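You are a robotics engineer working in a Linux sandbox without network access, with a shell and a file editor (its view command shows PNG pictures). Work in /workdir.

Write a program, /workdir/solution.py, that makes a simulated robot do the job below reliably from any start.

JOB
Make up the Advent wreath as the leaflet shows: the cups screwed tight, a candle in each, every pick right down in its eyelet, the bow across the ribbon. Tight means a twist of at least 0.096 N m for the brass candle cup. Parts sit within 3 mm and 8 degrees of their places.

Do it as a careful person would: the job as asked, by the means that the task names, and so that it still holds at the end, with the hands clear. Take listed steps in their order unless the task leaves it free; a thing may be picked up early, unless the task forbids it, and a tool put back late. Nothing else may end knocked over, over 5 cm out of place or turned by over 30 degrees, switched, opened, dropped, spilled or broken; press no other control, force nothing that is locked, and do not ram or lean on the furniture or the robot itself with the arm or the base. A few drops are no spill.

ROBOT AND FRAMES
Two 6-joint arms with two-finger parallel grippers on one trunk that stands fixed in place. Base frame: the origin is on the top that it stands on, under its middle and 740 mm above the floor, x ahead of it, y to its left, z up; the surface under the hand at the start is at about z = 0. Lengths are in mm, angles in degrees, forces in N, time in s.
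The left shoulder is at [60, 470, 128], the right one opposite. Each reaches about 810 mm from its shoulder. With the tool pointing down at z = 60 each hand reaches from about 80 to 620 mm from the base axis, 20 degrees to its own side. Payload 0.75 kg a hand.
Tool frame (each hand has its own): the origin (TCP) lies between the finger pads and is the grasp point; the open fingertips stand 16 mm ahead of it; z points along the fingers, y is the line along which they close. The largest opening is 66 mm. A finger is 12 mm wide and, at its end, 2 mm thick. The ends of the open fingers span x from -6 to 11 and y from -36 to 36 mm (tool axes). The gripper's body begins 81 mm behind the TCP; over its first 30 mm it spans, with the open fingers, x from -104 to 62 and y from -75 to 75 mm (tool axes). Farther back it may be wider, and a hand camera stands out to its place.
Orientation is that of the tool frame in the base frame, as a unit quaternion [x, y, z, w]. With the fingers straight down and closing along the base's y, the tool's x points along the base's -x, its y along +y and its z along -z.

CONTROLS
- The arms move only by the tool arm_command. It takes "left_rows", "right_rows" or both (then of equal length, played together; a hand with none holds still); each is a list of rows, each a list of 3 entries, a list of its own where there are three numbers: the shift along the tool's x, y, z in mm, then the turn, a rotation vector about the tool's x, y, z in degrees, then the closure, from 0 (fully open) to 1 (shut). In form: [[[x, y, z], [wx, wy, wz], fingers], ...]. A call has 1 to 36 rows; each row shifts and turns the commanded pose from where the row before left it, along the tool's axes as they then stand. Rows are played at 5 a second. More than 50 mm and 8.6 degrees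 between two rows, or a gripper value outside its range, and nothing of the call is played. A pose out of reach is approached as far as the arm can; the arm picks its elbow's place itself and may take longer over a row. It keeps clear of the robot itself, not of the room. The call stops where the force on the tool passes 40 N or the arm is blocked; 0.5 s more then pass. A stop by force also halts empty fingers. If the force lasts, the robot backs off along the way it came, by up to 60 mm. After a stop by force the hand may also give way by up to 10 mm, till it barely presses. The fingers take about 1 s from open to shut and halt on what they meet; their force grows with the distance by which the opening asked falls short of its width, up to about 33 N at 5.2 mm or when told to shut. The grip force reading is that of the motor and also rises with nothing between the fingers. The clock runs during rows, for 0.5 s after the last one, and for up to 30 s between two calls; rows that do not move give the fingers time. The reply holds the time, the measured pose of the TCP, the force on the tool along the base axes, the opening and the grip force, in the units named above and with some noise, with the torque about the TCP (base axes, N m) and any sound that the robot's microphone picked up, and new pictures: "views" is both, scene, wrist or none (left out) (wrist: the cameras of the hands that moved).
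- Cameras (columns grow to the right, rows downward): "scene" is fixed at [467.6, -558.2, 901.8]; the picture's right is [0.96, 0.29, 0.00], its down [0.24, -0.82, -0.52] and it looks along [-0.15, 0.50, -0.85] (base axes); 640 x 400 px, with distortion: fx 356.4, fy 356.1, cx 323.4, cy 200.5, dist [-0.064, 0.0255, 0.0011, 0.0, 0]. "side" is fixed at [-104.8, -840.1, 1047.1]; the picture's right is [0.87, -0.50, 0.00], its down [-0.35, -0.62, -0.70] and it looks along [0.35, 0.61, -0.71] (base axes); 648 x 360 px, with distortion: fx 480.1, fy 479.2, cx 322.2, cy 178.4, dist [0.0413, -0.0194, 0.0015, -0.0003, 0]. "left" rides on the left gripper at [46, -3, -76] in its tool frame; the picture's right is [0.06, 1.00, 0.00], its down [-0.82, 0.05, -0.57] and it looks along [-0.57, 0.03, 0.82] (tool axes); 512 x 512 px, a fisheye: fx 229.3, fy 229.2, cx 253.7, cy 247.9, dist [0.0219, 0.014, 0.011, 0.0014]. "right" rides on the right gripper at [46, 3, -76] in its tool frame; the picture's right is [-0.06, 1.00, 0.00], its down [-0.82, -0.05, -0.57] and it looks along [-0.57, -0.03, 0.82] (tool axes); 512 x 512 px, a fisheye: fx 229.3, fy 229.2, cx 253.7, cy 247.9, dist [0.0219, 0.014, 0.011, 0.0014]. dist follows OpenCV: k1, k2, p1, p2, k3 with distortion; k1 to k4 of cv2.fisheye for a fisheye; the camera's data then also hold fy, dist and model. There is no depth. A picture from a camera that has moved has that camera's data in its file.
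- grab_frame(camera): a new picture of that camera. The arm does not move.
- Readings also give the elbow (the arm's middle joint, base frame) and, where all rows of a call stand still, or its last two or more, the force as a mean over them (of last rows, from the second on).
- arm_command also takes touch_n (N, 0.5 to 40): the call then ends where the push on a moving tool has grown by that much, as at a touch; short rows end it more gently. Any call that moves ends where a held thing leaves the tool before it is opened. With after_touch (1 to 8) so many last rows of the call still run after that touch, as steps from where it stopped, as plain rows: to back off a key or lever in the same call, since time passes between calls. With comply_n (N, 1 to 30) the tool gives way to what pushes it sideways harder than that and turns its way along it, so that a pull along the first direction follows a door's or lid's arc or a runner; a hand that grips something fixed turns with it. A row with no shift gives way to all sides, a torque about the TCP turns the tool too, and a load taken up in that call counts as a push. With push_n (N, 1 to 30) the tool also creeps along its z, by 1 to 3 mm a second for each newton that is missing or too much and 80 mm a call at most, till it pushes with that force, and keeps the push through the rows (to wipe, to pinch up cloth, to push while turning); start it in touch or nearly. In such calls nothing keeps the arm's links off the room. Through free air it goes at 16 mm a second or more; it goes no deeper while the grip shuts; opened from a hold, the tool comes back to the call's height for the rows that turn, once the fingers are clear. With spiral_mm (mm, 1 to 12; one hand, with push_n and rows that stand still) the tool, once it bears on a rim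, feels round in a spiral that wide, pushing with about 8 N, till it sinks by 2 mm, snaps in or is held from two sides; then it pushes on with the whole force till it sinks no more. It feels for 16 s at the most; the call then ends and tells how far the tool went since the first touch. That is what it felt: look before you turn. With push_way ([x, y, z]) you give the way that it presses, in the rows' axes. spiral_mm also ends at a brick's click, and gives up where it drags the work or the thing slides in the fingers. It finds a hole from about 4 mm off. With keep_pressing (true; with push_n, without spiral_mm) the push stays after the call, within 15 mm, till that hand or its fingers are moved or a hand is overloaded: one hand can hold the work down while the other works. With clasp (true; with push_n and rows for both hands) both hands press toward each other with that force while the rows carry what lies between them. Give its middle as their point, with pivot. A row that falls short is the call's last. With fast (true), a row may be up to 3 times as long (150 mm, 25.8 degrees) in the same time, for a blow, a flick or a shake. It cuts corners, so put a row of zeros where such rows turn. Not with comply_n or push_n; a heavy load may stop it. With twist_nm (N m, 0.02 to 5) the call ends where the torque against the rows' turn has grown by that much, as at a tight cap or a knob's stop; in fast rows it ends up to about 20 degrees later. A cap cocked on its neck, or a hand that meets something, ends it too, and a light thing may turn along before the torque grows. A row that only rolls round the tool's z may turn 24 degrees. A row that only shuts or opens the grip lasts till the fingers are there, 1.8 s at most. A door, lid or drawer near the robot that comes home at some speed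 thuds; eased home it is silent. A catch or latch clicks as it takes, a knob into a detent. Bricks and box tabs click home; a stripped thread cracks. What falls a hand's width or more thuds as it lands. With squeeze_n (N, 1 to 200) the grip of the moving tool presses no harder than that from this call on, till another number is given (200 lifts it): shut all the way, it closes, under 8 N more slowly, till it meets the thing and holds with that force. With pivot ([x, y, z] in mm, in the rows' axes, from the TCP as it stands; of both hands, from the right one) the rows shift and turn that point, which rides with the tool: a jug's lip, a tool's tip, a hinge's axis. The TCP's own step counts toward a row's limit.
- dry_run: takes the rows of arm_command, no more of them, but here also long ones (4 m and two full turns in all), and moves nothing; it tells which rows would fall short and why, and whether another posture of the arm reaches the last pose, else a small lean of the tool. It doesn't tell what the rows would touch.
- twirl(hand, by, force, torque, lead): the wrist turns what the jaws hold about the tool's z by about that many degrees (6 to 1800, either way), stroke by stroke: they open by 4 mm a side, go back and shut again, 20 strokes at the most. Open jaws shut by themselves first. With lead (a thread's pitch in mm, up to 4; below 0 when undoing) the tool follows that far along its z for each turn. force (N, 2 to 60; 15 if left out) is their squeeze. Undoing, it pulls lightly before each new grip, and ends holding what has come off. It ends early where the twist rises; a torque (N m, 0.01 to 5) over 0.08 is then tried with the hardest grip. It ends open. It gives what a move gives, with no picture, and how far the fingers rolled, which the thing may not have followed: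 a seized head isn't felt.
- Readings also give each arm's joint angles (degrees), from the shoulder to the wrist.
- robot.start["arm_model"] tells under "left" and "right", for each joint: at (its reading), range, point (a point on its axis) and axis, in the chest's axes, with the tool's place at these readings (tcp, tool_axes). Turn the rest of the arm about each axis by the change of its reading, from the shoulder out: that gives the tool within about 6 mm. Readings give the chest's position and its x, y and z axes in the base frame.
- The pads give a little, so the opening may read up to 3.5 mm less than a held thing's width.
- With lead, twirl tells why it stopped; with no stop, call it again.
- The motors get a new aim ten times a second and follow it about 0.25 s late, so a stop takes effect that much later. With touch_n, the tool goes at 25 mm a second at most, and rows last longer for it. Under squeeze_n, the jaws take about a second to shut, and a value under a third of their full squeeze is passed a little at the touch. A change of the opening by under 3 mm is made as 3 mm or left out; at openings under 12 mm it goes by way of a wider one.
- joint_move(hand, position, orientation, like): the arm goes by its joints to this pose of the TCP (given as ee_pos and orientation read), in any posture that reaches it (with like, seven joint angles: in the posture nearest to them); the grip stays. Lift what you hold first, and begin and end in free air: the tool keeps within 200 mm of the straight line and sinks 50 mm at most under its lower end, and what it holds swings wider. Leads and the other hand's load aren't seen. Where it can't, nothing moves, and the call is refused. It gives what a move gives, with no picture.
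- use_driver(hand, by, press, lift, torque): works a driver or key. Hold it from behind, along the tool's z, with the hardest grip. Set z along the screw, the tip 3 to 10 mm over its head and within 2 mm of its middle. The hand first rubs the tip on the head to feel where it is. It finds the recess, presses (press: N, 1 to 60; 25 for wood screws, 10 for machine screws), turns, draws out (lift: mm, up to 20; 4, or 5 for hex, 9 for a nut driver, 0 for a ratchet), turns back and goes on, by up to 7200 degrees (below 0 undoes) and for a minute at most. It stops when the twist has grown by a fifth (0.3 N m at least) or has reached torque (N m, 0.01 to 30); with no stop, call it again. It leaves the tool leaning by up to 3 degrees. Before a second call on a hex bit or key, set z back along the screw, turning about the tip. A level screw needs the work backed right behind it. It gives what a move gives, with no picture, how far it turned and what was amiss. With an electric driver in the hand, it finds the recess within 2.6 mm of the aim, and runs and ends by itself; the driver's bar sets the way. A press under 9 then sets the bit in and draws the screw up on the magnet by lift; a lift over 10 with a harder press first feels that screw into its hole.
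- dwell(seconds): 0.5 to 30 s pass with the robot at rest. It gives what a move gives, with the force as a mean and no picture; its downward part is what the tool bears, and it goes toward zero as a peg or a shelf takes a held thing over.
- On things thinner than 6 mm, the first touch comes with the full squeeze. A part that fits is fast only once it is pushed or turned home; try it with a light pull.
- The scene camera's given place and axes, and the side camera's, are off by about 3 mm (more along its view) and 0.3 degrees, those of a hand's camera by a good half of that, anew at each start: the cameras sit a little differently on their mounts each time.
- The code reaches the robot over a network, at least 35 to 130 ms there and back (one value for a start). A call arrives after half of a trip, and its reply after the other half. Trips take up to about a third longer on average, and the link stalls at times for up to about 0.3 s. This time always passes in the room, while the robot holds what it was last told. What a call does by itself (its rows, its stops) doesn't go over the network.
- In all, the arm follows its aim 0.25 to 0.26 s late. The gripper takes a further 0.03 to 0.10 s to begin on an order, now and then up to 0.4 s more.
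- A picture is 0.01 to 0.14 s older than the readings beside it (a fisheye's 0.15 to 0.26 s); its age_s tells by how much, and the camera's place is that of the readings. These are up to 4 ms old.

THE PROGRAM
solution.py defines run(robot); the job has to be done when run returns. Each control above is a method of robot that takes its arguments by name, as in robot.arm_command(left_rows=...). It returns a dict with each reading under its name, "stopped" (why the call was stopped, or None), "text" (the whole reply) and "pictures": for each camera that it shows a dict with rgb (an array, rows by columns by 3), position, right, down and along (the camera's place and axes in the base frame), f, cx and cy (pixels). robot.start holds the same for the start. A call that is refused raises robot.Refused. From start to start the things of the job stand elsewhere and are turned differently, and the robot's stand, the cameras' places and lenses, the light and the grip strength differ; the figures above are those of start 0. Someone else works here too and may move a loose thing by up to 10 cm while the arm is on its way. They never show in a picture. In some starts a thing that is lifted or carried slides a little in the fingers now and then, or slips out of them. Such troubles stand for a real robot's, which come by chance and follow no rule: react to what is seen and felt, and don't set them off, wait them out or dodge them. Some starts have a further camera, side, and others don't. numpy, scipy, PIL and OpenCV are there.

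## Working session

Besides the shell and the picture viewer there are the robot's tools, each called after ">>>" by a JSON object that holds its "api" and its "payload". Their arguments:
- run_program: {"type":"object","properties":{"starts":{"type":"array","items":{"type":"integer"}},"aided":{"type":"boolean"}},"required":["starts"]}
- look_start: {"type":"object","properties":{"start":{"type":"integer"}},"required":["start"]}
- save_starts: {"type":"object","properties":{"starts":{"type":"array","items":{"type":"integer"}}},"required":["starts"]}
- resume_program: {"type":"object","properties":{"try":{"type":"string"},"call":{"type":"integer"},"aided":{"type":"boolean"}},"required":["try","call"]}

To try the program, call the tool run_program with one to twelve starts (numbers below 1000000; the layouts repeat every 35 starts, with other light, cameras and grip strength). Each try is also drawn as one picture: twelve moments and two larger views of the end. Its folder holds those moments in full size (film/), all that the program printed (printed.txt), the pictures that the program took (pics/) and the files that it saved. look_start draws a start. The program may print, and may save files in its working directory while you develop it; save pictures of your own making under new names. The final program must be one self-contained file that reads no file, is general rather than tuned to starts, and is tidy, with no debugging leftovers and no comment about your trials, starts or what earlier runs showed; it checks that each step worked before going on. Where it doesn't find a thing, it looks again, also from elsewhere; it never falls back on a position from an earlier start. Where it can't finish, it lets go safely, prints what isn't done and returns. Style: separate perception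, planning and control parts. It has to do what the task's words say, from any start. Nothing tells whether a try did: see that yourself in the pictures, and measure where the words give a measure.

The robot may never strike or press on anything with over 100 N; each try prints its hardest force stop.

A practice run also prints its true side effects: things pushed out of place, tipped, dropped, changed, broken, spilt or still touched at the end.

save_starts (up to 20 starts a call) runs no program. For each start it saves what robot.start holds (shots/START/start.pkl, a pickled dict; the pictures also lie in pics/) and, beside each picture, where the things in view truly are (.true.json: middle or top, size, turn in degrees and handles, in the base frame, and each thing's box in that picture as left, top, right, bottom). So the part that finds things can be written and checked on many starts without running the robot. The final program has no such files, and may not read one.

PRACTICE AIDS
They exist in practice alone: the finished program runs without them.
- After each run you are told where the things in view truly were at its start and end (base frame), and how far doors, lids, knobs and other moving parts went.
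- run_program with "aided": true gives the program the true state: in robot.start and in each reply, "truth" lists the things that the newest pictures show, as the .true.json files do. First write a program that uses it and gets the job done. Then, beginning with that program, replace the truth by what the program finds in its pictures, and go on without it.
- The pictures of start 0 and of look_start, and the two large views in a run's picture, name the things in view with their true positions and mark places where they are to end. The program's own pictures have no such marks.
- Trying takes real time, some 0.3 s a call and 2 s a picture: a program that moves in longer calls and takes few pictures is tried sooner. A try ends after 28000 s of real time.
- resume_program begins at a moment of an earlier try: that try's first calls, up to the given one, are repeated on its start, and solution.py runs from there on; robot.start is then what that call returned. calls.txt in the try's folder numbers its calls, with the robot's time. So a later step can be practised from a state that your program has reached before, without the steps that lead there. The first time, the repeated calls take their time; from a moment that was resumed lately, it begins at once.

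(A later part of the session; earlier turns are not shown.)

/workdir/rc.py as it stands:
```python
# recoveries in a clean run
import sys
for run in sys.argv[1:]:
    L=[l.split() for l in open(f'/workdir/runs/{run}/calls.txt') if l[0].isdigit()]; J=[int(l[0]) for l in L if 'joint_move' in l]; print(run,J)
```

```bash
cd /workdir && cat src/p70_cell.py; python rc.py 036_start218
```

```text
class Cell:
    """The two hands and what their cameras have shown of the ring and the parts."""

    def __init__(self, robot):
        self.robot = robot
        self.hands = [Hand(robot, "left"), Hand(robot, "right")]
        self.balance = {hand.name: white_balance(robot.start["pictures"][hand.name]["rgb"]) for hand in self.hands}
        self.ring = self.room = None
        self.surveys = 0
        self.loose = []
        self.mounted = []  # pairs of kind and seat

    def other(self, hand):
        return self.hands[hand is self.hands[0]]

    def nearest_hands(self, point):
        return sorted(self.hands, key=lambda hand: norm(point - hand.kin.shoulder))

    def view(self, hand, picture=None):
        picture = picture or hand.look()
        view = View(hand.kin, picture, hand.reading, hand.opening, self.balance[hand.name])
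        if hand.held:
            view.hide(hand.load)
        keep(view)  # dev
        return view

    def view_of(self, hand, point):
        """A view in which the parts in front of the point count as hiding it."""
        view = self.view(hand)
        for part in self.parts():
            if norm(part.middle - view.pose[:3, 3]) < norm(point - view.pose[:3, 3]) - 28:
                view.hide(part)
        return view

    # ---- moving about ----

    def rim(self, kind, seat):
        return np.r_[seat_points(self.ring)[seat, :2], SEAT_RIM[kind]]

    def facing(self):
        """Bearing of the bow's long axis."""
        return self.ring[2] + np.pi / 2

    def seated(self, kind, seat):
        """The part as it stands when it is right down in its seat."""
        return Part(kind, frame(self.rim(kind, seat) - UP * SEAT_DEPTH[kind] - kind.tip, turn(UP * self.facing())))

    def parts(self, without=None):
        """All known parts, but for a loose one or those on a seat."""
        loose = [part for part in self.loose if part is not without]
        return loose + [self.seated(kind, seat) for kind, seat in self.mounted if seat != without]

    def planner(self, hand, without=None):
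        self.room.furnish(self.ring, self.parts(without))
        return Planner(self.room, hand, self.other(hand))

    def travel(self, hand, posture):
        hand.go(self.planner(hand).route(posture))

    def park(self, hand):
        if np.abs(hand.q - hand.rest_posture).max() > 5 * DEG:
            self.travel(hand, hand.rest_posture)

    # ---- the ring ----

    def _sight_ring(self, view, sightings):
        """Add the seats that this view shows to the sightings, and bring the calibration up to date."""
        if not sightings:
            middle = find_ring_middle(view)
            self.ring[:2] = self.ring[:2] if middle is None else middle
        turns = np.arange(-12, 13, 2) if sightings else np.arange(0, 360, 2)
        score, ring, scale = match_ring(view, self.ring, [], 54, turns * DEG, np.arange(0.85, 1.16, 0.03))
        found = measure_seats(view, ring, [], scale) if score > 1.8 else {}
        if len(found) > 2:
            self.ring, _ = calibrate([*sightings, (view, found)], self.ring if sightings else ring)
            sightings.append((view, measure_seats(view, self.ring, []) or found))

    def _circle_ring(self, hand, sightings):
        """Look at the ring in postures that differ in every joint."""
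        for back, z, pitch, lean, roll in ((10, 170, 0, 0, 0), (50, 125, 0, 0, 70), (10, 120, 35, 0, 0),
                                           (50, 125, 0, 0, -70), (40, 130, 10, 25, 0), (40, 130, 10, -25, 0)):
            way = self.ring[:2] - hand.kin.shoulder[:2]
            outward = level(bearing(way))
            spot = hand.kin.shoulder + outward * min(norm(way) - back, 545 + 200 * np.sin(pitch * DEG))
            rotation = turn(outward * lean * DEG) @ turn(cross(outward, UP) * pitch * DEG) @ axes(-UP, -outward)
            hand.go([hand.posture(frame((*spot[:2], z if sightings else 170), rotation @ turn(UP * roll * DEG)))])
            self._sight_ring(self.view(hand), sightings)
        hand.go([hand.rest_posture])

    def calibrate(self):
        """Find the ring, and the arms' errors from looks at it."""
        self.ring, sightings = np.r_[Room.MIDDLE, 0.0], []
        for hand in self.hands:
            self._sight_ring(self.view(hand, self.robot.start["pictures"][hand.name]), sightings)
            hand.renew_aim()
        self.hands[0].go([self.hands[0].rest_posture])
        for _ in range(3):
            for hand in self.hands[::-1]:
                self._circle_ring(hand, sightings)
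            if all(sum(view.kin is hand.kin for view, _ in sightings) > 3 for hand in self.hands):
                self.ring, misfit = calibrate(sightings, self.ring)
                log('misfit', misfit, len(sightings), self.ring)  # dev
                if misfit < 1.2:
                    self.room = Room(self.ring, [hand.kin.shoulder for hand in self.hands])
                    return
            sightings = []
            for hand in self.hands:
                hand.kin.errors = 0 * hand.kin.errors
        raise Trouble("the ring is not to be seen")

    def view_from(self, hand, tool):
        self.travel(hand, hand.posture(tool))
        return self.view(hand)

    def locate_ring(self, hand):
        """Find the ring anew, wherever it has got to."""
        self.park(self.other(hand))
        outward = level(bearing(self.ring[:2] - hand.kin.shoulder[:2]))
        for slope, distance in ((32, 290), (42, 340)):
            rotation = axes(outward * np.tan(slope * DEG) - UP, -outward)
            eye = np.r_[self.ring[:2], RING_Z] - distance * rotation[:, 2]
            view = self.view_from(hand, frame(eye - rotation @ hand.kin.mount()[:3, 3], rotation))
            middle = find_ring_middle(view)
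            if middle is not None:
                turns = np.arange(-180, 180, 2) * DEG
                score, ring, _ = match_ring(view, np.r_[middle, self.ring[2]], self.mounted, 18, turns)
                log('locate ring', score, ring / (1, 1, DEG), 'was', self.ring / (1, 1, DEG))  # dev
                if score > 1.5:
                    self.ring = ring
                    return
        raise Trouble("the ring is not to be seen")

    def sight_seat(self, view, kind, seat):
        """The rim of a seat as this view shows it, or None."""
        if kind is CANDLE:
            cup = self.sight_cup(view, seat, 0.0)
            return cup and cup.tip + UP * (SEAT_RIM[CANDLE] - SEAT_RIM[CUP] + SEAT_DEPTH[CUP])
        _, ring, _ = match_ring(view, self.ring, self.mounted, 12, np.arange(-4, 5, 2) * DEG)
        for guess in (self.ring, ring):
            found = measure_seats(view, guess, self.mounted)
            if seat in found:
                self.ring, rise = fit_ring(view, found, guess)
                log('   seat', seat, list(found), view.on_plane(found[seat], RING_Z + rise), 'ring', self.ring / (1, 1, DEG))  # dev
                return view.on_plane(found[seat], RING_Z + rise) + UP * (SEAT_RIM[kind] - RING_Z)
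        log('   seat not found', list(found))  # dev
        return None

    def sight_cup(self, view, seat, rise):
        """The cup that stands that much above its seat as this view shows it, or None. The ring's place follows it."""
        guess = shifted(self.seated(CUP, seat).pose, rise * UP)
        cup = measure(CUP, [view], guess, np.r_[10, 10, 0.4, np.full(3, 0.3 * DEG)], RING_Z + rise + 5)
        show(view, cup, 'cup')  # dev
        if cup.quality < 0.55:
            return None
        found = {**measure_seats(view, self.ring, self.mounted), seat: view.project(np.r_[cup.middle[:2], RING_Z])}
        self.ring, _ = fit_ring(view, found, self.ring)
        return cup

    # ---- the parts ----

    def survey(self):
        """Look over the table, each time from somewhere else, and note the loose parts."""
        views = []
        for hand in self.hands:
            self.park(self.other(hand))
            side = np.sign(hand.kin.shoulder[1])
            for radius, angle in ((250, -15), (370, -15), (490, -15), (490, -45), (490, -70), (370, -62), (250, -62)):
                outward = level(side * (angle + 9 * (self.surveys % 3)) * DEG)
                spot = hand.kin.shoulder + outward * (radius - 25 * (self.surveys % 2))
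                views.append(self.view_from(hand, frame((*spot[:2], 215), axes(-UP, -outward))))
        self.surveys += 1
        self.room.map_ground(views)
        self.loose = []
        for colour in ("red", "gold", "brown"):
            for spot in coloured_spots(views, colour, Room.MIDDLE, 560):
                near = views_of(views, spot, 3)
                if len(near) > 1 and self._is_new(spot):
                    self.loose += [part for _, part in candidates(near, spot, colour)[:1] if self._is_new(part.middle)]
        log('survey', *[f'{p.kind.name[:4]} {p.middle.round()} T{p.tilt / DEG:.0f} q{p.quality:.2f};' for p in self.loose])  # dev

    def _is_new(self, point):
        """Whether something seen there is neither a known part nor belongs to the ring or the room."""
        for part in self.parts():
            if np.linalg.norm(place(part.pose, part.kind.corners) - point, axis=1).min() < 17:
                return False
        on_ring = abs(norm(point[:2] - self.ring[:2]) - RING_RADIUS) < 34 and point[2] < RING_Z + 5
        return not on_ring and point[2] > self.room.fixed[self.room.cells(point)]

    def look_round(self, point, without):
        """Views from near by and from several sides, of the loose part or the seat at that point."""
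        hand = self.nearest_hands(point)[0]
        self.park(self.other(hand))
        hand.grip(Hand.OPEN)
        surroundings = copy.copy(self.planner(hand, without).room)
        postures, views = self.planner(hand).viewpoints(point, 3, surroundings), []
        while postures:
            postures.sort(key=lambda q: -norm(q - hand.q))
            self.travel(hand, postures.pop())
            views.append(self.view_of(hand, point))
        return views

    def examine(self, part):
        """Look closely at a loose part; returns what it turns out to be, or None."""
        views, colour = self.look_round(part.middle, part), part.kind.colour
        self.loose.remove(part)
        there = len(views) > 1 and coloured_spots(views, colour, part.middle, 28)
        found = there and (identify(views, part.middle, colour) or identify(views, there[0], colour))
        if not found or found.quality < 0.42 or not self._is_new(found.middle):
            log('examine: nothing')  # dev
            return None
        for view in views:  # dev
            show(view, found, 'examine')  # dev
        tr(self, views[0], found.kind, found.middle)  # dev
        self.loose.append(found)
        return found

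    def _surplus(self, kind):
        """How many more parts of that kind seem to be there than the wreath takes."""
        return sum(part.kind is kind for part in self.parts()) - len(STEPS[kind])

    def find(self, kind):
        """A loose part of that kind, seen from near by."""
        for round_number in range(4):
            if round_number:
                self.survey()
            self.loose.sort(key=lambda part: (part.kind is not kind, norm(part.middle[:2] - self.ring[:2])))
            for part in list(self.loose):
                mistaken = part.kind.colour == kind.colour and (self._surplus(part.kind) > 0 or round_number > 1)
                if part.kind is kind or mistaken and not (part.kind is CANDLE and part.tilt < 5 * DEG):
                    found = self.examine(part)
                    if found and found.kind is kind:
                        return found
                    if not found and not round_number and self._surplus(kind) < 0:
                        break
        raise Trouble(f"no {kind.name} is to be seen")

    def is_seated(self, hand, kind, seat, rise=0.0):
        """Whether the part that the hand has just left stands in its seat.

        It is looked at from several sides if there is doubt, or if it would look much the same lying.
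        """
        due, floor = shifted(self.seated(kind, seat).pose, rise * UP), SEAT_RIM[kind] + 2
        alike_lying = kind.round and kind.has_stem
        for closely in (True,) if alike_lying else (False, True):
            views = self.look_round(due[:3, 3], seat) if closely else [self.view_of(hand, due[:3, 3])]
            part = measure(kind, views, due, np.r_[4, 4, 4, np.full(3, 4 * DEG)], floor)
            gap, ray = part.middle - due[:3, 3], unit(due[:3, 3] - views[0].pose[:3, 3])
            gap -= 0 if closely else 0.65 * ray * (gap @ ray)
            askew = 0 if kind.round else abs(wrap(2 * (bearing(part.pose[:3, 0]) - self.facing()))) / 2
            for view in views:  # dev
                show(view, part, 'done')  # dev
            log('   seated?', part.middle - due[:3, 3], gap, 'askew %.0f' % (askew / DEG), closely)  # dev
            tr(self, views[0], kind, due[:3, 3])  # dev
            if part.quality > 0.4 and norm(gap) < 3 + 2.5 * closely and part.tilt < 10 * DEG and askew < 6 * DEG:
                return not (alike_lying and looks_fallen(part, views))
        return False


036_start218 [1, 2, 1162, 1166, 1219, 1223, 1278, 1283, 1335, 1339, 1392, 1396, 1449, 1453, 1506, 1509]
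```

```bash
cd /workdir && cat src/p80_job.py
```

```text
# ======================================================================================
# The job
# ======================================================================================

SQUEEZE = 25  # N
TIGHT = 0.12  # N m beyond the twist of a cup that turns freely; the leaflet asks for 0.096
THREAD_LENGTH = 3.5
THREAD_PITCH = 1.0


class Job:
    """The steps of the leaflet."""

    def __init__(self, robot):
        self.cell = Cell(robot)
        self.to_do = [(kind, seat) for kind, seats in STEPS.items() for seat in seats]
        self.tried = []  # the tool poses of the grasps so far
        self.rise = 0.0  # how far the newest part stands above its seat

    # ---- getting a part into a hand ----

    def take(self, hand, part, grasp, doubt):
        """Close in on a part whose place is known within that doubt, and grip it."""
        cell, kind = self.cell, part.kind
        hand.grip(grasp.opening)
        cell.travel(hand, hand.posture(backed(part.pose @ grasp.tool, 45)))
        view = cell.view_of(hand, part.middle)
        seen = measure(kind, [view], part.pose, np.r_[np.full(3, doubt), np.full(3, 0.4 * doubt * DEG)], floor_of(part))
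        show(view, seen, 'hover')  # dev
        if seen.quality < 0.4:
            raise Trouble(f"the {kind.name} is not where it was")
        ray = unit(part.middle - view.pose[:3, 3])
        pose = shifted(seen.pose, 2 / doubt * 0.8 * ray * ((part.middle - seen.middle) @ ray))
        tool = pose @ grasp.tool
        hand.close_in(tool, tool[:3, 2], (27, 16, 10, 5))
        log('   at', difference(tool, hand.pose)[:3])  # dev
        pose = inverse(hand.pose) @ pose
        self.close(hand, grasp, kind)
        squared = swing(pose[:3, 2], pose[:3, 2] * (1, 0, 1)) @ pose[:3, :3]
        hand.held = Part(kind, frame(pose[:3, 3] * (1, 0, 1), squared))

    def close(self, hand, grasp, kind):
        width = hand.grip(0, rows=3, squeeze_n=SQUEEZE)
        state(hand, 'closed')  # dev
        if not max(grasp.width - 6, 1.5) < width < grasp.width + 4:
            raise Trouble(f"the {kind.name} is not between the fingers")

    def pick_up(self, kind, seat):
        """Find a part and lift it; returns the hand that holds it."""
        cell = self.cell
        part = cell.find(kind)
        options = [(*cell.planner(hand, part).best_grasp(part, cell.rim(kind, seat), cell.facing(), self.tried), hand)
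                   for hand in cell.hands]
        _, grasp, hand = min(options, key=rating)
        if grasp is None:
            raise Trouble(f"neither hand can get at the {kind.name}")
        log('grasp', hand.name, 'cost %.1f' % min(options, key=rating)[0], grasp.family[0], grasp.family[1] / DEG)  # dev
        cell.park(cell.other(hand))
        self.tried.append(part.pose @ grasp.tool)
        self.take(hand, part, grasp, 2)
        cell.loose.remove(part)
        hand.shift(22 * UP, 4, free=False)
        hand.shift(18 * UP)
        return hand

    def look_at_load(self, hand, tool, touched=False):
        """Measure how the part lies in the fingers, somewhere near that tool pose; returns the view."""
        self.cell.travel(hand, self.cell.planner(hand).plain_background(tool))
        view = self.cell.view(hand)
        held = measure_held(view, hand.held, touched)
        log('   held moved', difference(hand.held.pose, held.pose) / np.r_[1, 1, 1, DEG, DEG, DEG], 'tip', held.tip, 'op', hand.opening, *['%.2f' % o[0].on_edges for o in measure_held.options])  # dev
        show(view.of_load(held.kind), held, 'held')  # dev
        if held.on_edges < 0.25:
            raise Trouble(f"the {held.kind.name} is not seen clearly in the hand")
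        hand.held = held
        view.hide(hand.load)
        return view

    def hand_over(self, giver, seat):
        """Pass the held part to the other hand; returns that hand."""
        cell, taker, kind = self.cell, self.cell.other(giver), giver.held.kind
        if giver.opening > 10:  # The fingers hide a pick that they hold by its stem.
            self.look_at_load(giver, giver.pose)
        grasp, posture = cell.planner(taker).taking_over(cell.planner(giver), cell.rim(kind, seat), cell.facing())
        if grasp is None:
            raise Trouble(f"the {kind.name} cannot be passed on as it is held")
        log('handover to', taker.name, grasp.family[0], grasp.family[1] / DEG, giver.kin.forward(posture)[:3, 3], posture / DEG)  # dev
        cell.travel(giver, posture)
        self.take(taker, giver.load, grasp, 5)
        giver.let_go(giver.opening + 14)
        giver.shift(-45 * giver.pose[:3, 2])
        cell.park(giver)
        return taker

    # ---- putting it in its seat ----

    def seating(self, hand, seat):
        """The tool's pose with the held part's tip at the seat's rim; None if the hand cannot get it there."""
        cell, kind = self.cell, hand.held.kind
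        _, pose = cell.planner(hand, seat).seating(hand.held, cell.rim(kind, seat), cell.facing())
        return None if pose is None else pose @ inverse(hand.held.pose)

    def sight(self, hand, seat, tool, view):
        """Look past the load at the seat; returns its rim."""
        cell, kind = self.cell, hand.held.kind
        radius, below = {CUP: (18, 6), CANDLE: (24, 12)}.get(kind, (11, 0))
        expected = cell.rim(kind, seat)
        for count in (3, 6):
            rim = cell.rim(kind, seat)
            outline = rim - below * UP + radius * SPOKES
            lookouts = cell.planner(hand).lookouts(shifted(tool, rim - expected), view, outline)
            for posture in list(itertools.islice(lookouts, count)):
                cell.travel(hand, posture)
                view = cell.view(hand)
                rim = cell.sight_seat(view, kind, seat)
                if rim is not None:
                    show(view, hand.load, 'above', rim)  # dev
                    return rim
            cell.locate_ring(hand)
        raise Trouble(f"the seat for the {kind.name} is not to be seen")

    def feel_in(self, hand, tool, misses):
        """Touch down gently round that tool pose, noting the misses; returns whether the tip has entered."""
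        kind, tip = hand.held.kind, hand.held.tip
        rim, opening, dragged = place(tool, tip), hand.opening, 0.0
        ray = rim - (tool @ hand.kin.mount())[:3, 3]
        # A cup sinks only a little onto its stud, so the stud's top is felt first.
        inside = -np.inf if kind is CUP else -7
        for touch in range(-(kind is CUP), 3):
            offset = next_touch(misses, ray) if touch >= 0 else 5.5 * cross(UP, level(bearing(ray)))
            passed, height = hand.touch_down(shifted(tool, offset), tip, SEAT_DEPTH[kind] + 6)
            miss = np.r_[passed[:2], height] - rim
            log('   poke', touch, np.array([level(bearing(ray)), cross(UP, level(bearing(ray))), UP]) @ miss, 'end', (hand.load.tip - passed)[:2], hand.force, hand.opening)  # dev
            peek(self.cell, hand, kind, rim)  # dev
            if miss[2] < inside:
                return True
            misses.append(miss)
            inside = max(inside, miss[2] - 2.7) if kind is CUP else inside
            dragged += kind.has_stem * (hand.load.tip - passed) @ level(bearing(ray))
            hand.shift(12 * UP, 4, free=False)
            if abs(hand.opening - opening) > 0.5 or abs(dragged) > 1:
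                break
        return False

    def insert(self, hand, seat):
        """Put the held part into its seat, passing it to the other hand if need be; returns the hand that did."""
        cell, kind, misses = self.cell, hand.held.kind, []
        for _ in range(20):
            tool = self.seating(hand, seat)
            if tool is not None:
                view = self.look_at_load(hand, tool, touched=bool(misses))
                tool = self.seating(hand, seat)
            if tool is None:
                hand, misses = self.hand_over(hand, seat), []
                continue
            facing = cell.facing()
            rim = self.sight(hand, seat, tool, view)
            rotation = turn(UP * (0 if kind.round else cell.facing() - facing)) @ tool[:3, :3]
            if self.feel_in(hand, frame(rim - rotation @ hand.held.tip, rotation), misses):
                break
        else:
            raise Trouble(f"the {kind.name} does not go into its seat")
        for _ in range(0 if kind is CUP else 4):
            before = hand.load.tip[2]
            hand.press(3)
            log('   press', hand.load.tip - rim, hand.force, hand.opening)  # dev
            if before - 1 < hand.load.tip[2] < rim[2] - SEAT_DEPTH[kind] + 2:
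                break
        hand.let_go(hand.opening + 16)
        hand.shift(-45 * hand.pose[:3, 2])
        return hand

    def mount(self, kind, seat):
        cell = self.cell
        hand = self.insert(self.pick_up(kind, seat), seat)
        cell.mounted.append((kind, seat))
        self.rise = THREAD_LENGTH * (kind is CUP)
        if not cell.is_seated(hand, kind, seat, self.rise):
            cell.mounted.pop()
            raise Trouble(f"the {kind.name} does not sit right")

    # ---- screwing a cup down ----

    def stroke(self, hand, cup, span, twists):
        """Turn the gripped cup by up to that angle, noting the twists; returns whether it has come tight."""
        start = hand.pose
        axis = cup.middle + start[:3, 1] * (start[:3, 1] @ (start[:3, 3] - cup.middle))
        poses = [frame(axis, turn(-UP * angle)) @ shifted(start, -axis) for angle in np.arange(0, span + DEG, 5 * DEG)]
        aims = hand.aims(hand.through(poses), push=2)
        hand.command(aims[:1] * 2)
        done, rises, opening = 1, [0.0] * 5, hand.opening
        while done < len(aims) and hand.opening > opening - 1:
            count = 1 if max(rises[-2:]) > TIGHT / 2.3 else 3
            hand.command(aims[done:done + count])
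            done += count
            rises.append(hand.twist - np.clip(np.median(twists), 0.01, 0.07))
            twists.append(hand.twist)
            if np.mean(rises[-5:]) > TIGHT or np.mean(rises[-3:]) > 1.35 * TIGHT:
                log('   twist', 5 * done, np.round(np.array(rises[-9:]) * 100), hand.force, hand.opening)  # dev
                return True
        log('   twist', 5 * done, np.round(np.array(rises[5:]) * 100), hand.force, hand.opening)  # dev
        return False

    def screw_down(self, seat):
        cell = self.cell
        plans = [(*cell.planner(hand, seat).strokes(cell.seated(CUP, seat)), hand) for hand in cell.hands]
        _, grasps, hand = max(plans, key=rating)
        if grasps is None:
            raise Trouble("neither hand can turn the cup")
        log('screw', hand.name, 'lean', round(grasps[0].family[1] / DEG), 'span', 10 * len(grasps) - 10)  # dev
        cell.park(cell.other(hand))
        hand.grip(SCREW_OPENING)
        cell.travel(hand, hand.posture(backed(cell.seated(CUP, seat).pose @ grasps[0].tool, 28)))
        twists, was_tight = [0.05] * 7, False
        for _ in range(int(6 * 36 / (len(grasps) - 1)) + 2):
            view = cell.view(hand)
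            cup = cell.sight_cup(view, seat, self.rise)
            tr(cell, view, CUP, cell.rim(CUP, seat))  # dev
            if cup is None:
                cell.mounted.remove((CUP, seat))
                raise Trouble("the cup has come off its stud")
            hand.close_in(cup.pose @ grasps[0].tool, -UP, (7,))
            log('   at', difference(cup.pose @ grasps[0].tool, hand.pose)[:3])  # dev
            self.close(hand, grasps[0], CUP)
            tight = self.stroke(hand, cup, 10 * (len(grasps) - 1) * DEG, twists)
            hand.let_go(SCREW_OPENING)
            if tight and (was_tight or self.rise < 1.3):
                hand.shift(-25 * hand.pose[:3, 2])
                view = cell.view(hand); cell.sight_cup(view, seat, 0); tr(cell, view, CUP, cell.rim(CUP, seat))  # dev
                return
            self.rise, was_tight = max(self.rise - THREAD_PITCH * (len(grasps) - 1) / 36, 0.5), tight
            reached = np.argmin([norm(difference(cup.pose @ grasp.tool, hand.pose)[3:]) for grasp in grasps])
            back = [*grasps[reached::-1], *grasps[:1] * max(3 - reached, 0)]
            poses = [shifted(cup.pose @ grasp.tool, min(5 * k, 14) * UP) for k, grasp in enumerate(back)]
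            hand.follow(hand.through(poses))
        raise Trouble("the cup does not come tight")

    # ---- the whole ----

    def put_down(self, hand):
        """Leave whatever the hand holds on a free spot, and open."""
        hand.renew_aim()
        if hand.held and hand.grip(0, rows=4) > 1.5:
            tool = self.cell.planner(hand).free_spot()
            self.cell.travel(hand, hand.posture(shifted(tool, 30 * UP)))
            hand.touch_down(tool, np.zeros(3), 15)
            self.cell.loose.append(hand.load)
        hand.let_go(hand.opening + 16)

    def recover(self):
        """Empty the hands and find the ring and the parts anew."""
        for hand in sorted(self.cell.hands, key=lambda hand: bool(hand.held)):
            self.put_down(hand)
            self.cell.park(hand)
            hand.grip(Hand.OPEN)
        self.cell.locate_ring(self.cell.hands[0])
        self.cell.survey()

    def do_step(self, kind, seat):
        for attempt in range(7):
            try:
                if attempt:
                    self.recover()
                if (kind, seat) not in self.cell.mounted:
                    self.mount(kind, seat)
                if kind is CUP:
                    self.screw_down(seat)
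                return
            except Trouble as trouble:
                print(f"Setback: {trouble}.")
                log('TROUBLE', trouble)  # dev
        raise Trouble(f"the {kind.name} could not be fitted")

    def clear_away(self):
        """Take both hands back, empty."""
        for hand in sorted(self.cell.hands, key=lambda hand: bool(hand.held)):
            try:
                self.put_down(hand)
                self.cell.park(hand)
            except Trouble as trouble:
                print(f"Setback: {trouble}.")

    def do_all(self):
        self.cell.calibrate()
        self.cell.survey()
        while self.to_do:
            log('=====', self.to_do[0][0].name, self.to_do[0][1])  # dev
            self.do_step(*self.to_do[0])
            self.to_do.pop(0)


def run(robot):
    robot = recorded(robot)  # dev
    job = Job(robot)
    try:
        job.do_all()
    except Trouble as trouble:
        print(f"Giving up: {trouble}.")
    if job.cell.room:
        job.clear_away()
    print("Not done: " + ", ".join(kind.name for kind, _ in job.to_do) + "." if job.to_do else "The wreath is made up.")
```

```bash
cd /workdir && cat src/p50_plan.py
```

```text
# ======================================================================================
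# Planning: room to move
# ======================================================================================

DOWN = np.diag([-1.0, 1.0, -1.0])

# The hand as balls of x, y, z and radius in the tool frame; a finger's y counts from half the opening.
FINGER_BALLS = np.array([(x, y, z, radius) for z, y, radius, xs in (
    (14, 1.5, 2, (-3.5, 1, 6)), (7, 2.5, 2.5, (-5, 1, 8)), (-2, 4, 3.5, (-7, 1, 9.5)), (-14, 6.5, 5, (-10, 0, 11)),
    (-28, 10, 7.5, (-13, 0, 13)), (-43, 14, 10, (-15, 0, 15)), (-58, 18, 14, (-14, 16))) for x in xs])
BODY_BALLS = np.array([(x, y, z, 21) for x in (-16, 16) for y in (-62, -31, 0, 31, 62) for z in (-88, -108)]
                      + [(48, 0, -82, 18), (42, 0, -108, 20), (-84, 0, -108, 27), (-50, 0, -125, 25),
                         (0, 0, -140, 38), (0, 0, -175, 38)], float)


def part_balls(part):
    corners = place(part.pose, part.kind.corners[::len(part.kind.corners) // 40])
    return np.column_stack([corners, np.zeros(len(corners))])


def hand_balls(opening, part=None):
    """The hand with what it holds (a part in the tool frame), as balls; the fingers come first."""
    finger = FINGER_BALLS + (0, opening / 2, 0, 0)
    return np.concatenate([finger, finger * (1, -1, 1, 1), BODY_BALLS] + ([part_balls(part)] if part else []))


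def moved_balls(pose, balls):
    return np.column_stack([place(pose, balls[:, :3]), balls[:, 3]])


def arm_balls(kin, q, balls):
    """The hand's balls and the arm's links in the base frame."""
    tool, _, joints = kin.chain(q)
    links = np.r_[np.linspace(joints[1], joints[2], 5)[3:], np.linspace(joints[2], joints[4], 7)[1:]]
    return np.r_[moved_balls(tool, balls), np.column_stack([links, np.full(len(links), 40)])]


def gap_between(first, second):
    return float((cdist(first[:, :3], second[:, :3]) - first[:, 3:] - second[:, 3]).min())


class Room:
    """Height map of what the hands must keep clear of."""

    CELL = 3.0
    CELLS = 240
    MIDDLE = np.array([330.0, 0.0])
    REACHES = np.array([0, 3, 6, 9, 12, 18, 27, 39, 54, 69])

    def __init__(self, ring, shoulders):
        steps = np.arange(-self.CELLS, self.CELLS + 1) * self.CELL
        self.x, self.y = np.meshgrid(self.MIDDLE[0] + steps, self.MIDDLE[1] + steps, indexing="ij")
        self.bounds = 900.0 * ((self.x > 720) | (np.hypot(self.x, self.y) < 55))
        for shoulder in shoulders:
            self.bounds[np.hypot(self.x - shoulder[0], self.y - shoulder[1]) < 105] = 110
        self._lay_out(np.r_[ring[0] - 21, ring[1], wrap(4 * ring[2]) / 4])
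        self.layers = None

    def _lay_out(self, mat):
        """Place the mat, and the leaflet that leans back behind it."""
        ahead, aside = np.tensordot(turn(-UP * mat[2])[:2, :2], [self.x - mat[0], self.y - mat[1]], 1)
        self.ground = MAT_Z * (np.abs(ahead) < MAT_SIZE[0] / 2 + 2) * (np.abs(aside) < MAT_SIZE[1] / 2 + 2)
        beyond = ahead - MAT_SIZE[0] / 2 - 7
        self.fixed = np.maximum(self.bounds, np.minimum(1.85 * beyond, 290) * (np.abs(aside) < 215))

    def cells(self, points):
        cells = np.round((points[..., :2] - self.MIDDLE) / self.CELL).astype(int) + self.CELLS
        return tuple(np.clip(cells, 0, 2 * self.CELLS).T)

    def map_ground(self, views):
        """Take the mat and the wooden racks on it from these views."""
        self._lay_out(find_mat(views, self.MIDDLE, self.CELLS, self.CELL))
        well_on_mat = cv2.erode(self.ground, disc(3)) > 0
        wood = covered_by(views, "wood", self.MIDDLE, self.CELLS, self.CELL, RACK_Z) * well_on_mat
        self.ground[cv2.morphologyEx(wood, cv2.MORPH_CLOSE, np.ones((13, 13))) > 0] = RACK_Z

    def furnish(self, ring, parts):
        """Work out the heights with the ring and these parts in the room."""
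        heights = np.maximum(self.fixed, self.ground)
        off_crest = np.abs(np.hypot(self.x - ring[0], self.y - ring[1]) - RING_RADIUS)
        heights = np.float32(np.maximum(heights, np.where(off_crest < 35, RING_Z - 2 - 0.012 * off_crest ** 2, 0)))
        for part in parts:
            corners = place(part.pose, part.kind.corners)
            for piece, _ in part.kind.pieces:
                hull = cv2.convexHull(np.int32(np.column_stack(self.cells(corners[piece])[::-1])))
                cover = cv2.fillConvexPoly(np.zeros_like(heights), hull, 1)
                heights = np.maximum(heights, cover * np.float32(corners[piece][:, 2].max()))
        layers = [heights]
        for step in np.diff(self.REACHES):
            layers.append(cv2.dilate(layers[-1], disc(step / self.CELL)))
        self.layers = np.dstack(layers)

    def sunk(self, part):
        """How deep a part seems to lie in the ground or in the leaflet, through errors of measurement."""
        corners = place(part.pose, part.kind.corners)
        floor = np.maximum(self.fixed[self.cells(corners)], min(self.ground[self.cells(corners)].min(), MAT_Z))
        return max(float((floor - corners[:, 2]).max()), 0.0)

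    def gaps(self, balls):
        """Each ball's distance from the things in the room."""
        above = balls[:, 2:3] - self.layers[self.cells(balls)]
        return np.minimum(above, self.REACHES + 1.5).max(1) - balls[:, 3]

    def sight_gap(self, eye, target):
        """How closely the line of sight passes the things in the room, but for those right at the target."""
        line = target + unit(eye - target) * np.arange(24, norm(eye - target), 6)[:, None]
        return float(self.gaps(np.pad(line, ((0, 0), (0, 1)))).min())


# ======================================================================================
# Planning: grasps
# ======================================================================================

class Grasp:
    """A way to hold a kind of part: the tool's pose in the part's frame."""

    def __init__(self, height, width, reach, lean, spin, cost, passing):
        rotation = turn(UP * spin) @ turn(-Y * lean) @ DOWN
        self.tool = frame(UP * height - rotation[:, 2] * reach, rotation)
        self.width, self.cost, self.passing = width, cost, passing
        self.family = (height, lean)
        self.opening = width + 18

    def narrowed(self):
        """The same grasp for where there is little room."""
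        grasp = copy.copy(self)
        grasp.opening, grasp.cost = self.width + 9, self.cost + 4
        return grasp


def grasp_set(kind, height, width, reach, leans, spins=24, passing=False):
    """Grasps at that height above the tip. A lean above zero lets the camera see the tip; each has its cost."""
    return [Grasp(height + kind.tip[2], width, reach, lean * DEG, k * 2 * np.pi / spins, cost, passing)
            for lean, cost in leans.items() for k in range(spins)]


def head_grasps(kind, height):
    leans = {25: 0.5, 33: 0, 42: 0.3, 52: 1.2, 62: 3, 72: 4, 15: 3, 90: 8}
    others = {0: 4, -30: 6, -60: 5, -90: 4, 115: 5, -115: 5}
    return grasp_set(kind, height, 30, 7, leans) + grasp_set(kind, height, 30, 7, others, passing=True)


def stem_grasps(kind):
    costs = {90: 2, 105: 1, 120: 0.5, 140: 0.5, 160: 1}
    leans = {sign * lean: cost for lean, cost in costs.items() for sign in (1, -1)}
    head = part_balls(Part(kind, np.eye(4)))
    head = head[head[:, 2] > kind.tip[2] + 17]
    return [grasp for grasp in grasp_set(kind, 7, 6, 10, {**leans, 180: 1}, passing=True)
            if kind.round or gap_between(moved_balls(grasp.tool, hand_balls(grasp.opening)), head) > 0]


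GRASPS = {
    CUP: grasp_set(CUP, 29, 28, 8, {0: 0.6, 12: 0.2, 24: 0, 35: 0.3, 45: 0.8, 55: 1.5, 65: 3, 78: 5})
    + grasp_set(CUP, 29, 28, 8, {-20: 2, -40: 4, -78: 6})
    + grasp_set(CUP, 12, 42, 8, {100: 8, -100: 8, 130: 8, -130: 8, 160: 8, -160: 8}, passing=True),
    CONE: head_grasps(CONE, 35) + stem_grasps(CONE),
    GOLD_BAUBLE: head_grasps(GOLD_BAUBLE, 36) + stem_grasps(GOLD_BAUBLE),
    RED_BAUBLE: head_grasps(RED_BAUBLE, 36) + stem_grasps(RED_BAUBLE),
    BOW: grasp_set(BOW, 28, 15, 9, {0: 0, 10: 0, -10: 0.3, 20: 0.6, -20: 1.2, 30: 3, -30: 4}, spins=2)
    + stem_grasps(BOW),
    CANDLE: grasp_set(CANDLE, 72, 22, 3, {15: 1, 30: 0.2, 45: 0, 60: 0.2, 75: 0.8, 90: 2, 0: 2, -30: 4})
    + grasp_set(CANDLE, 74, 22, 8, {55: 2.5, 70: 2.5, 90: 3})
    + grasp_set(CANDLE, 22, 22, 8, {90: 2, 115: 1, 140: 1, -115: 1, -140: 1}, passing=True),
}
# For each lean, grasps all round a cup, clockwise.
SCREW_GRASPS = [grasp_set(CUP, 28.5, 28, 7, {lean: cost}, spins=36)[::-1]
                for lean, cost in ((0, 0), (10, 1.4), (18, 1.6), (26, 1.8), (34, 2.1), (42, 2.6))]
SCREW_OPENING = 46


def next_touch(misses, ray):
    """Offset from a seat's rim at which to feel for it next, given the offsets of the touches that missed it.

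    The camera judges distance along its ray worst; how high the misses stopped tells about that error.
    """
    steps = np.arange(-8, 8.1, 0.25)
    grid = np.stack(np.meshgrid(steps, steps, [0.0], indexing="ij"), -1)[:, :, 0]
    along = level(bearing(ray))
    height = np.clip(np.median([miss[2] for miss in misses[-9:]] or [0.0]), -4, 4)
    off = grid + (0.6 * height - 0.3) * along * min(np.tan(between(ray, -UP)), 1.3)
    chance = (1 + ((off @ along / 1.3) ** 2 + (off @ cross(UP, along) / 0.9) ** 2) / 3) ** -2.5
    for age, miss in enumerate(reversed(misses)):
        chance *= 1 - 0.9 * 0.95 ** age * np.exp(-(np.linalg.norm((grid - miss)[..., :2], axis=2) / 1.15) ** 4)
    return grid.reshape(-1, 3)[blur(chance, 2.5).argmax()]


# ======================================================================================
# Planning: postures and routes
# ======================================================================================

class Planner:
    """Finds postures and routes for one arm that keep clear of the room and of the other arm."""

    def __init__(self, room, hand, other):
        self.room, self.hand, self.kin, self.balls = room, hand, hand.kin, hand.balls
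        self.other = arm_balls(other.kin, other.q, other.balls)
        self.prospects = {}

    def foot_gap(self, q):
        """About how much nearer the robot, going by its encoders, lets the hand come to the arm's own foot."""
        away = place(self.kin.forward(q - self.kin.errors[:6]), self.balls[:, :3]) - self.kin.shoulder
        away[:, 2] = np.maximum(away[:, 2] - 40, 0)
        return float((np.linalg.norm(away, axis=1) - self.balls[:, 3]).min()) - 108

    def clearance(self, q):
        balls = arm_balls(self.kin, q, self.balls)
        return min(float(self.room.gaps(balls).min()), gap_between(balls, self.other), self.foot_gap(q))

    def strain(self, q):
        """How awkward a posture is."""
        bent = (q[3] / (55 * DEG)) ** 2 + (q[5] / (110 * DEG)) ** 2
        cramped = np.interp(self.foot_gap(q), (-45, 9, 19), (30, 6, 0))
        return bent + cramped + 2 * max(0.0, 1 - self.kin.margin(q) / (15 * DEG)) + 1.5 * (q[4] < 0)

    def judge(self, poses, balls, least=0.0):
        """Cost of going through these tool poses, with the first posture; the cost is infinite if one fails."""
        first, q, strain, gap, overlap = None, None, 0.0, np.inf, 0.0
        for pose in poses:
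            last, q = q, self.kin.solve(pose, q)
            if q is None or self.kin.margin(q) < 0 or last is not None and np.abs(q - last).max() > 40 * DEG:
                return np.inf, None
            first = q if first is None else first
            gaps = self.room.gaps(arm_balls(self.kin, q, balls))
            gap = min(gap, gaps.min() + 5, gaps[2 * len(FINGER_BALLS):].min())
            if gaps.min() < least:
                return np.inf, None
            strain, overlap = max(strain, self.strain(q)), max(overlap, -1.5 - gaps.min())
        return strain + 3 * max(0.0, 1 - gap / 10) + 15 * overlap, first

    def seating(self, held, seat, facing):
        """The best pose of the held part with its tip at the seat's rim, and its cost."""
        kind, best = held.kind, (np.inf, None)
        balls = hand_balls(GRASPS[kind][0].width + 10)
        for spin in np.arange(24) * np.pi / 12 if kind.round else (facing, facing + np.pi):
            pose = frame(seat - kind.tip, turn(UP * spin))
            tool = pose @ inverse(held.pose)
            cost, _ = self.judge([shifted(tool, UP * lift) for lift in (-SEAT_DEPTH[kind], 25)], balls, least=-1.5)
            best = min(best, (cost, pose), key=rating)
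        return best

    def picking(self, part, grasp, tried):
        """Cost of taking the part with that grasp; it is dearer near tool poses that have been tried in vain."""
        tool = part.pose @ grasp.tool
        if tool[2, 2] > -0.3:
            return np.inf
        poses = [tool, backed(tool, 20), backed(tool, 45), shifted(tool, 35 * UP)]
        repeats = sum(norm(difference(tool, other) * (1, 1, 1, 45, 45, 45)) < 20 for other in tried)
        unseen = self.room.sight_gap((poses[2] @ self.kin.mount())[:3, 3], part.middle) < 3
        return self.judge(poses, hand_balls(grasp.opening), least=-4.5)[0] + 4 * repeats + 4 * unseen

    def prospect(self, kind, grasp, seat, facing):
        """Cost of what follows on a grasp: seating the part, or else passing it to the other hand."""
        if grasp.family not in self.prospects:
            cost = 15 if grasp.passing else self.seating(Part(kind, inverse(grasp.tool)), seat, facing)[0]
            self.prospects[grasp.family] = min(cost, 25)
        return self.prospects[grasp.family]

    def best_grasp(self, part, seat, facing, tried=()):
        """The cost of the cheapest grasp of a loose part, and that grasp."""
        best, part = (np.inf, None), Part(part.kind, shifted(part.pose, UP * self.room.sunk(part)))
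        grasps = GRASPS[part.kind] + [grasp.narrowed() for grasp in GRASPS[part.kind]]
        for grasp in sorted(grasps, key=lambda grasp: grasp.cost):
            cost = grasp.cost + self.prospect(part.kind, grasp, seat, facing) if grasp.cost < best[0] else np.inf
            if cost < best[0]:
                best = min(best, (cost + self.picking(part, grasp, tried), grasp), key=rating)
        return best

    def taking_over(self, giver, seat, facing):
        """A grasp of the part that the giver's hand holds, and the posture in which that hand offers it."""
        held, options = giver.hand.held, []
        grip_height = place(inverse(held.pose), 8 * UP)[2]
        in_the_way = np.r_[hand_balls(giver.hand.opening), hand_balls(giver.hand.opening + 14)]
        for grasp in GRASPS[held.kind]:
            tool = held.pose @ grasp.tool
            stages = ((25, grasp.opening), (0, grasp.opening), (0, grasp.width - 3))
            gap = min(gap_between(moved_balls(backed(tool, back), hand_balls(opening)), in_the_way)
                      for back, opening in stages)
            if gap > 0 and abs(grasp.family[0] - grip_height) > 12:
                tightness = np.interp(gap, (0, 3, 10), (20, 3, 0))
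                options.append((grasp.cost + self.prospect(held.kind, grasp, seat, facing) + tightness, grasp))
        best = (np.inf, None, None)
        for cost, grasp in sorted(options, key=rating)[:40]:
            if cost + 2 < best[0]:
                strain, posture = self._meeting(giver, held.pose @ grasp.tool, hand_balls(grasp.opening))
                best = min(best, (cost + strain, grasp, posture), key=rating)
        return best[1:]

    def _meeting(self, giver, relative, balls):
        """Cost and the giver's posture for the best place where this tool has that pose in the giver's tool frame."""
        across = unit(self.kin.shoulder - giver.kin.shoulder)
        pair = axes(UP - relative[:3, 2], UP + relative[:3, 2] + 0.01 * X)
        best, loaded = (np.inf, None), giver.balls
        rolls, leans = (0, 40, -40, 90, -90, 180), (0, 30, -30)
        for x, z, roll, slope, yaw in itertools.product((190, 290), (130, 200, 270), rolls, leans, leans):
            rotation = turn(UP * yaw * DEG) @ turn(X * slope * DEG) @ turn(Y * roll * DEG) @ axes(across, -UP) @ pair.T
            offer = frame((x, 0, z), rotation)
            cost, posture = giver.judge([offer, backed(offer, 45)], loaded, least=20)
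            if cost < best[0]:
                cost += z / 150 + self.judge([backed(offer @ relative, 45), offer @ relative], balls, least=20)[0]
                best = min(best, (cost, posture), key=rating)
        return best

    def strokes(self, cup):
        """The merit of the best run of grasps that follow a cup clockwise, and these grasps."""
        best, balls = (-np.inf, None), hand_balls(SCREW_OPENING)
        for grasps in SCREW_GRASPS:
            postures = [self.judge([cup.pose @ grasp.tool], balls, least=3)[1] for grasp in grasps]
            run, last = [], None
            for grasp, q in 2 * list(zip(grasps, postures)):
                awkward = q is None or max(abs(q[5]) / 155, abs(q[3]) / 70) > DEG or q[2] < 36 * DEG
                if awkward or self.kin.solve(backed(cup.pose @ grasp.tool, 40)) is None:
                    run = []
                    continue
                run, last = run + [grasp] if run and np.abs(q - last).max() < 40 * DEG else [grasp], q
                if len(run) > 3:
                    best = max(best, (len(run) / (1 + grasp.cost), run), key=rating)
        return best

    def free_spot(self):
        """A tool pose in which the held part rests on bare ground, upright if it can be."""
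        held, pose = self.hand.held, self.hand.pose
        steps, balls = np.arange(-240, 241, 30), hand_balls(self.hand.opening + 16, held)
        spots = [pose[:3, 3] * (1, 1, 0) + (x, y, 0) for x, y in sorted(itertools.product(steps, steps), key=norm)]
        for spot in spots:
            ground, around = self.room.layers[self.room.cells(spot)][[0, -2]]
            down = axes(-UP, self.kin.shoulder - spot)
            for rotation in (swing(down @ held.pose[:3, 2], UP) @ down, down) * int(ground == around <= MAT_Z):
                lowest = place(frame(spot, rotation) @ held.pose, held.kind.corners)[:, 2].min()
                tool = frame(spot + UP * (ground - lowest), rotation)
                if self.judge([shifted(tool, 30 * UP), tool], balls, least=-3)[0] < np.inf:
                    return tool
        raise Trouble(f"there is no room to put the {held.kind.name} down")

    def viewpoints(self, target, count, surroundings):
        """Postures that show the target, past its surroundings, from directions as far apart as can be."""
        options, mount, balls = [], self.kin.mount(), np.r_[self.balls, hand_balls(20)]
        outward = level(bearing(target - self.kin.shoulder))
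        choices = itertools.product(range(0, 360, 30), (25, 50), (140, 180, 230), (0, 25), (0, 25))
        for azimuth, slope, distance, nod, lean in choices:
            way = level(azimuth * DEG) * np.sin(slope * DEG) - UP * np.cos(slope * DEG)
            rotation = turn(cross(outward, UP) * lean * DEG) @ turn(UP * azimuth * DEG) @ turn(-Y * nod * DEG) @ DOWN
            ray = way @ rotation @ mount[:3, :3]
            if abs(ray[0]) > 0.12 and ray[1] > -0.35 or not -0.7 < ray[1] < 0.35:
                continue
            cost, q = self.judge([frame(target - way * distance - rotation @ mount[:3, 3], rotation)], balls, least=18)
            if q is not None:
                gap = surroundings.sight_gap(target - way * distance, target)
                options.append((0.3 * cost + distance / 100 + 0.4 * max(0.0, 16 - gap), way, q))
        chosen, ways = [], []
        while options and len(chosen) < count:
            _, way, q = min(((cost - 3 * min([between(way, other) for other in ways] + [1.2]), way, q)
                             for cost, way, q in options), key=rating)
            chosen.append(q)
            ways.append(way)
        return chosen

    def plain_background(self, tool):
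        """A posture near that tool pose in which the held part is seen against the bare ground."""
        held, steps = self.hand.held, np.arange(-180, 181, 30)
        shifts = sorted((np.array([x, y, z]) for x in steps for y in steps for z in (25, 50)), key=norm)
        steep = frame(tool[:3, 3] + 25 * UP, axes(-UP, self.kin.shoulder - tool[:3, 3]))
        for start, shift in itertools.product((tool, steep), shifts):
            eye, tip, middle = place(shifted(start, shift), [self.kin.mount()[:3, 3], held.tip, held.middle])
            behind = np.concatenate([point + unit(point - eye) * np.arange(0, length, 10)[:, None]
                                     for point, length in ((middle, 150), (tip, 220))])
            aloft = behind[behind[:, 2] > MAT_Z + 2]
            if behind[-1, 2] < 0 and np.all(self.room.layers[self.room.cells(aloft)][:, 5] < aloft[:, 2]):
                _, q = self.judge([shifted(start, shift)], self.balls, least=14)
                if q is not None:
                    return q
        return self.hand.q

    def lookouts(self, tool, view, points):
        """Postures near that tool pose from which the points are seen past the fingers and the load of that view."""
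        steps = np.arange(-60, 61, 10)
        shifts = sorted((np.array([x, y, z]) for x in steps for y in steps for z in (22, 36, 54, 72, 90)), key=norm)
        while shifts:
            shift = shifts.pop(0)
            camera = shifted(tool, shift) @ self.kin.mount()
            steep = between(camera[:3, 3] - points.mean(0), UP) < 55 * DEG
            if steep and view.sample(view.seen, view.project(points, camera)[None]).min() > 0.5:
                _, q = self.judge([shifted(tool, shift)], self.balls, least=10)
                if q is not None:
                    yield q
                    shifts = [other for other in shifts if norm(other - shift) > 25]

    def _passable(self, start, end, margin):
        """Whether the way between two postures is clear by the margin; near each end it need be no wider than there."""
        ends = [(self.kin.forward(q)[:3, 3], self.clearance(q) - 2) for q in (start, end)]
        count = int(np.abs((end - start) * (1, 1, 1, 0.5, 0.5, 0.4)).max() / DEG) + 2
        for share in sorted(np.linspace(0, 1, count), key=lambda share: abs(share - 0.5)):
            q = start + (end - start) * share
            gap = self.clearance(q)
            if gap < margin:
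                here = self.kin.forward(q)[:3, 3]
                if all(gap < least + 0.2 * max(norm(here - point) - 15, 0) for point, least in ends):
                    return False
        return True

    def _raised(self, q):
        """Postures that are drawn back and up from this one."""
        pose = self.kin.forward(q)
        inward = level(bearing(self.kin.shoulder - pose[:3, 3]))
        shifts = [-45 * pose[:3, 2]]
        shifts += [up * UP + back * inward for up, back in ((50, 0), (60, 50), (110, 0), (120, 90), (170, 150))]
        raised = [self.kin.solve(shifted(pose, shift), q) for shift in shifts]
        return [other for other in raised if other is not None and self.clearance(other) > 12]

    def route(self, goal):
        """Postures to pass on the shortest free way to the goal, the goal included."""
        nodes = np.array([self.hand.q, goal, self.hand.rest_posture, *self._raised(self.hand.q), *self._raised(goal)])
        lengths = cdist(nodes, nodes, "cityblock", w=(6, 5, 4, 1.5, 2, 0.8)) + 0.3
        for margin in (14, 7):
            ways, reached = [(0.0, 0.0, [0])], set()
            while ways:
                _, length, way = heapq.heappop(ways)
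                if way[-1] in reached or len(way) > 1 and not self._passable(*nodes[way[-2:]], margin):
                    continue
                if way[-1] == 1:
                    return nodes[way[1:]]
                reached.add(way[-1])
                for node, step in enumerate(lengths[way[-1]]):
                    heapq.heappush(ways, (length + step + lengths[node, 1], length + step, way + [node]))
        raise Trouble(f"the {self.hand.name} arm finds no free way")
```

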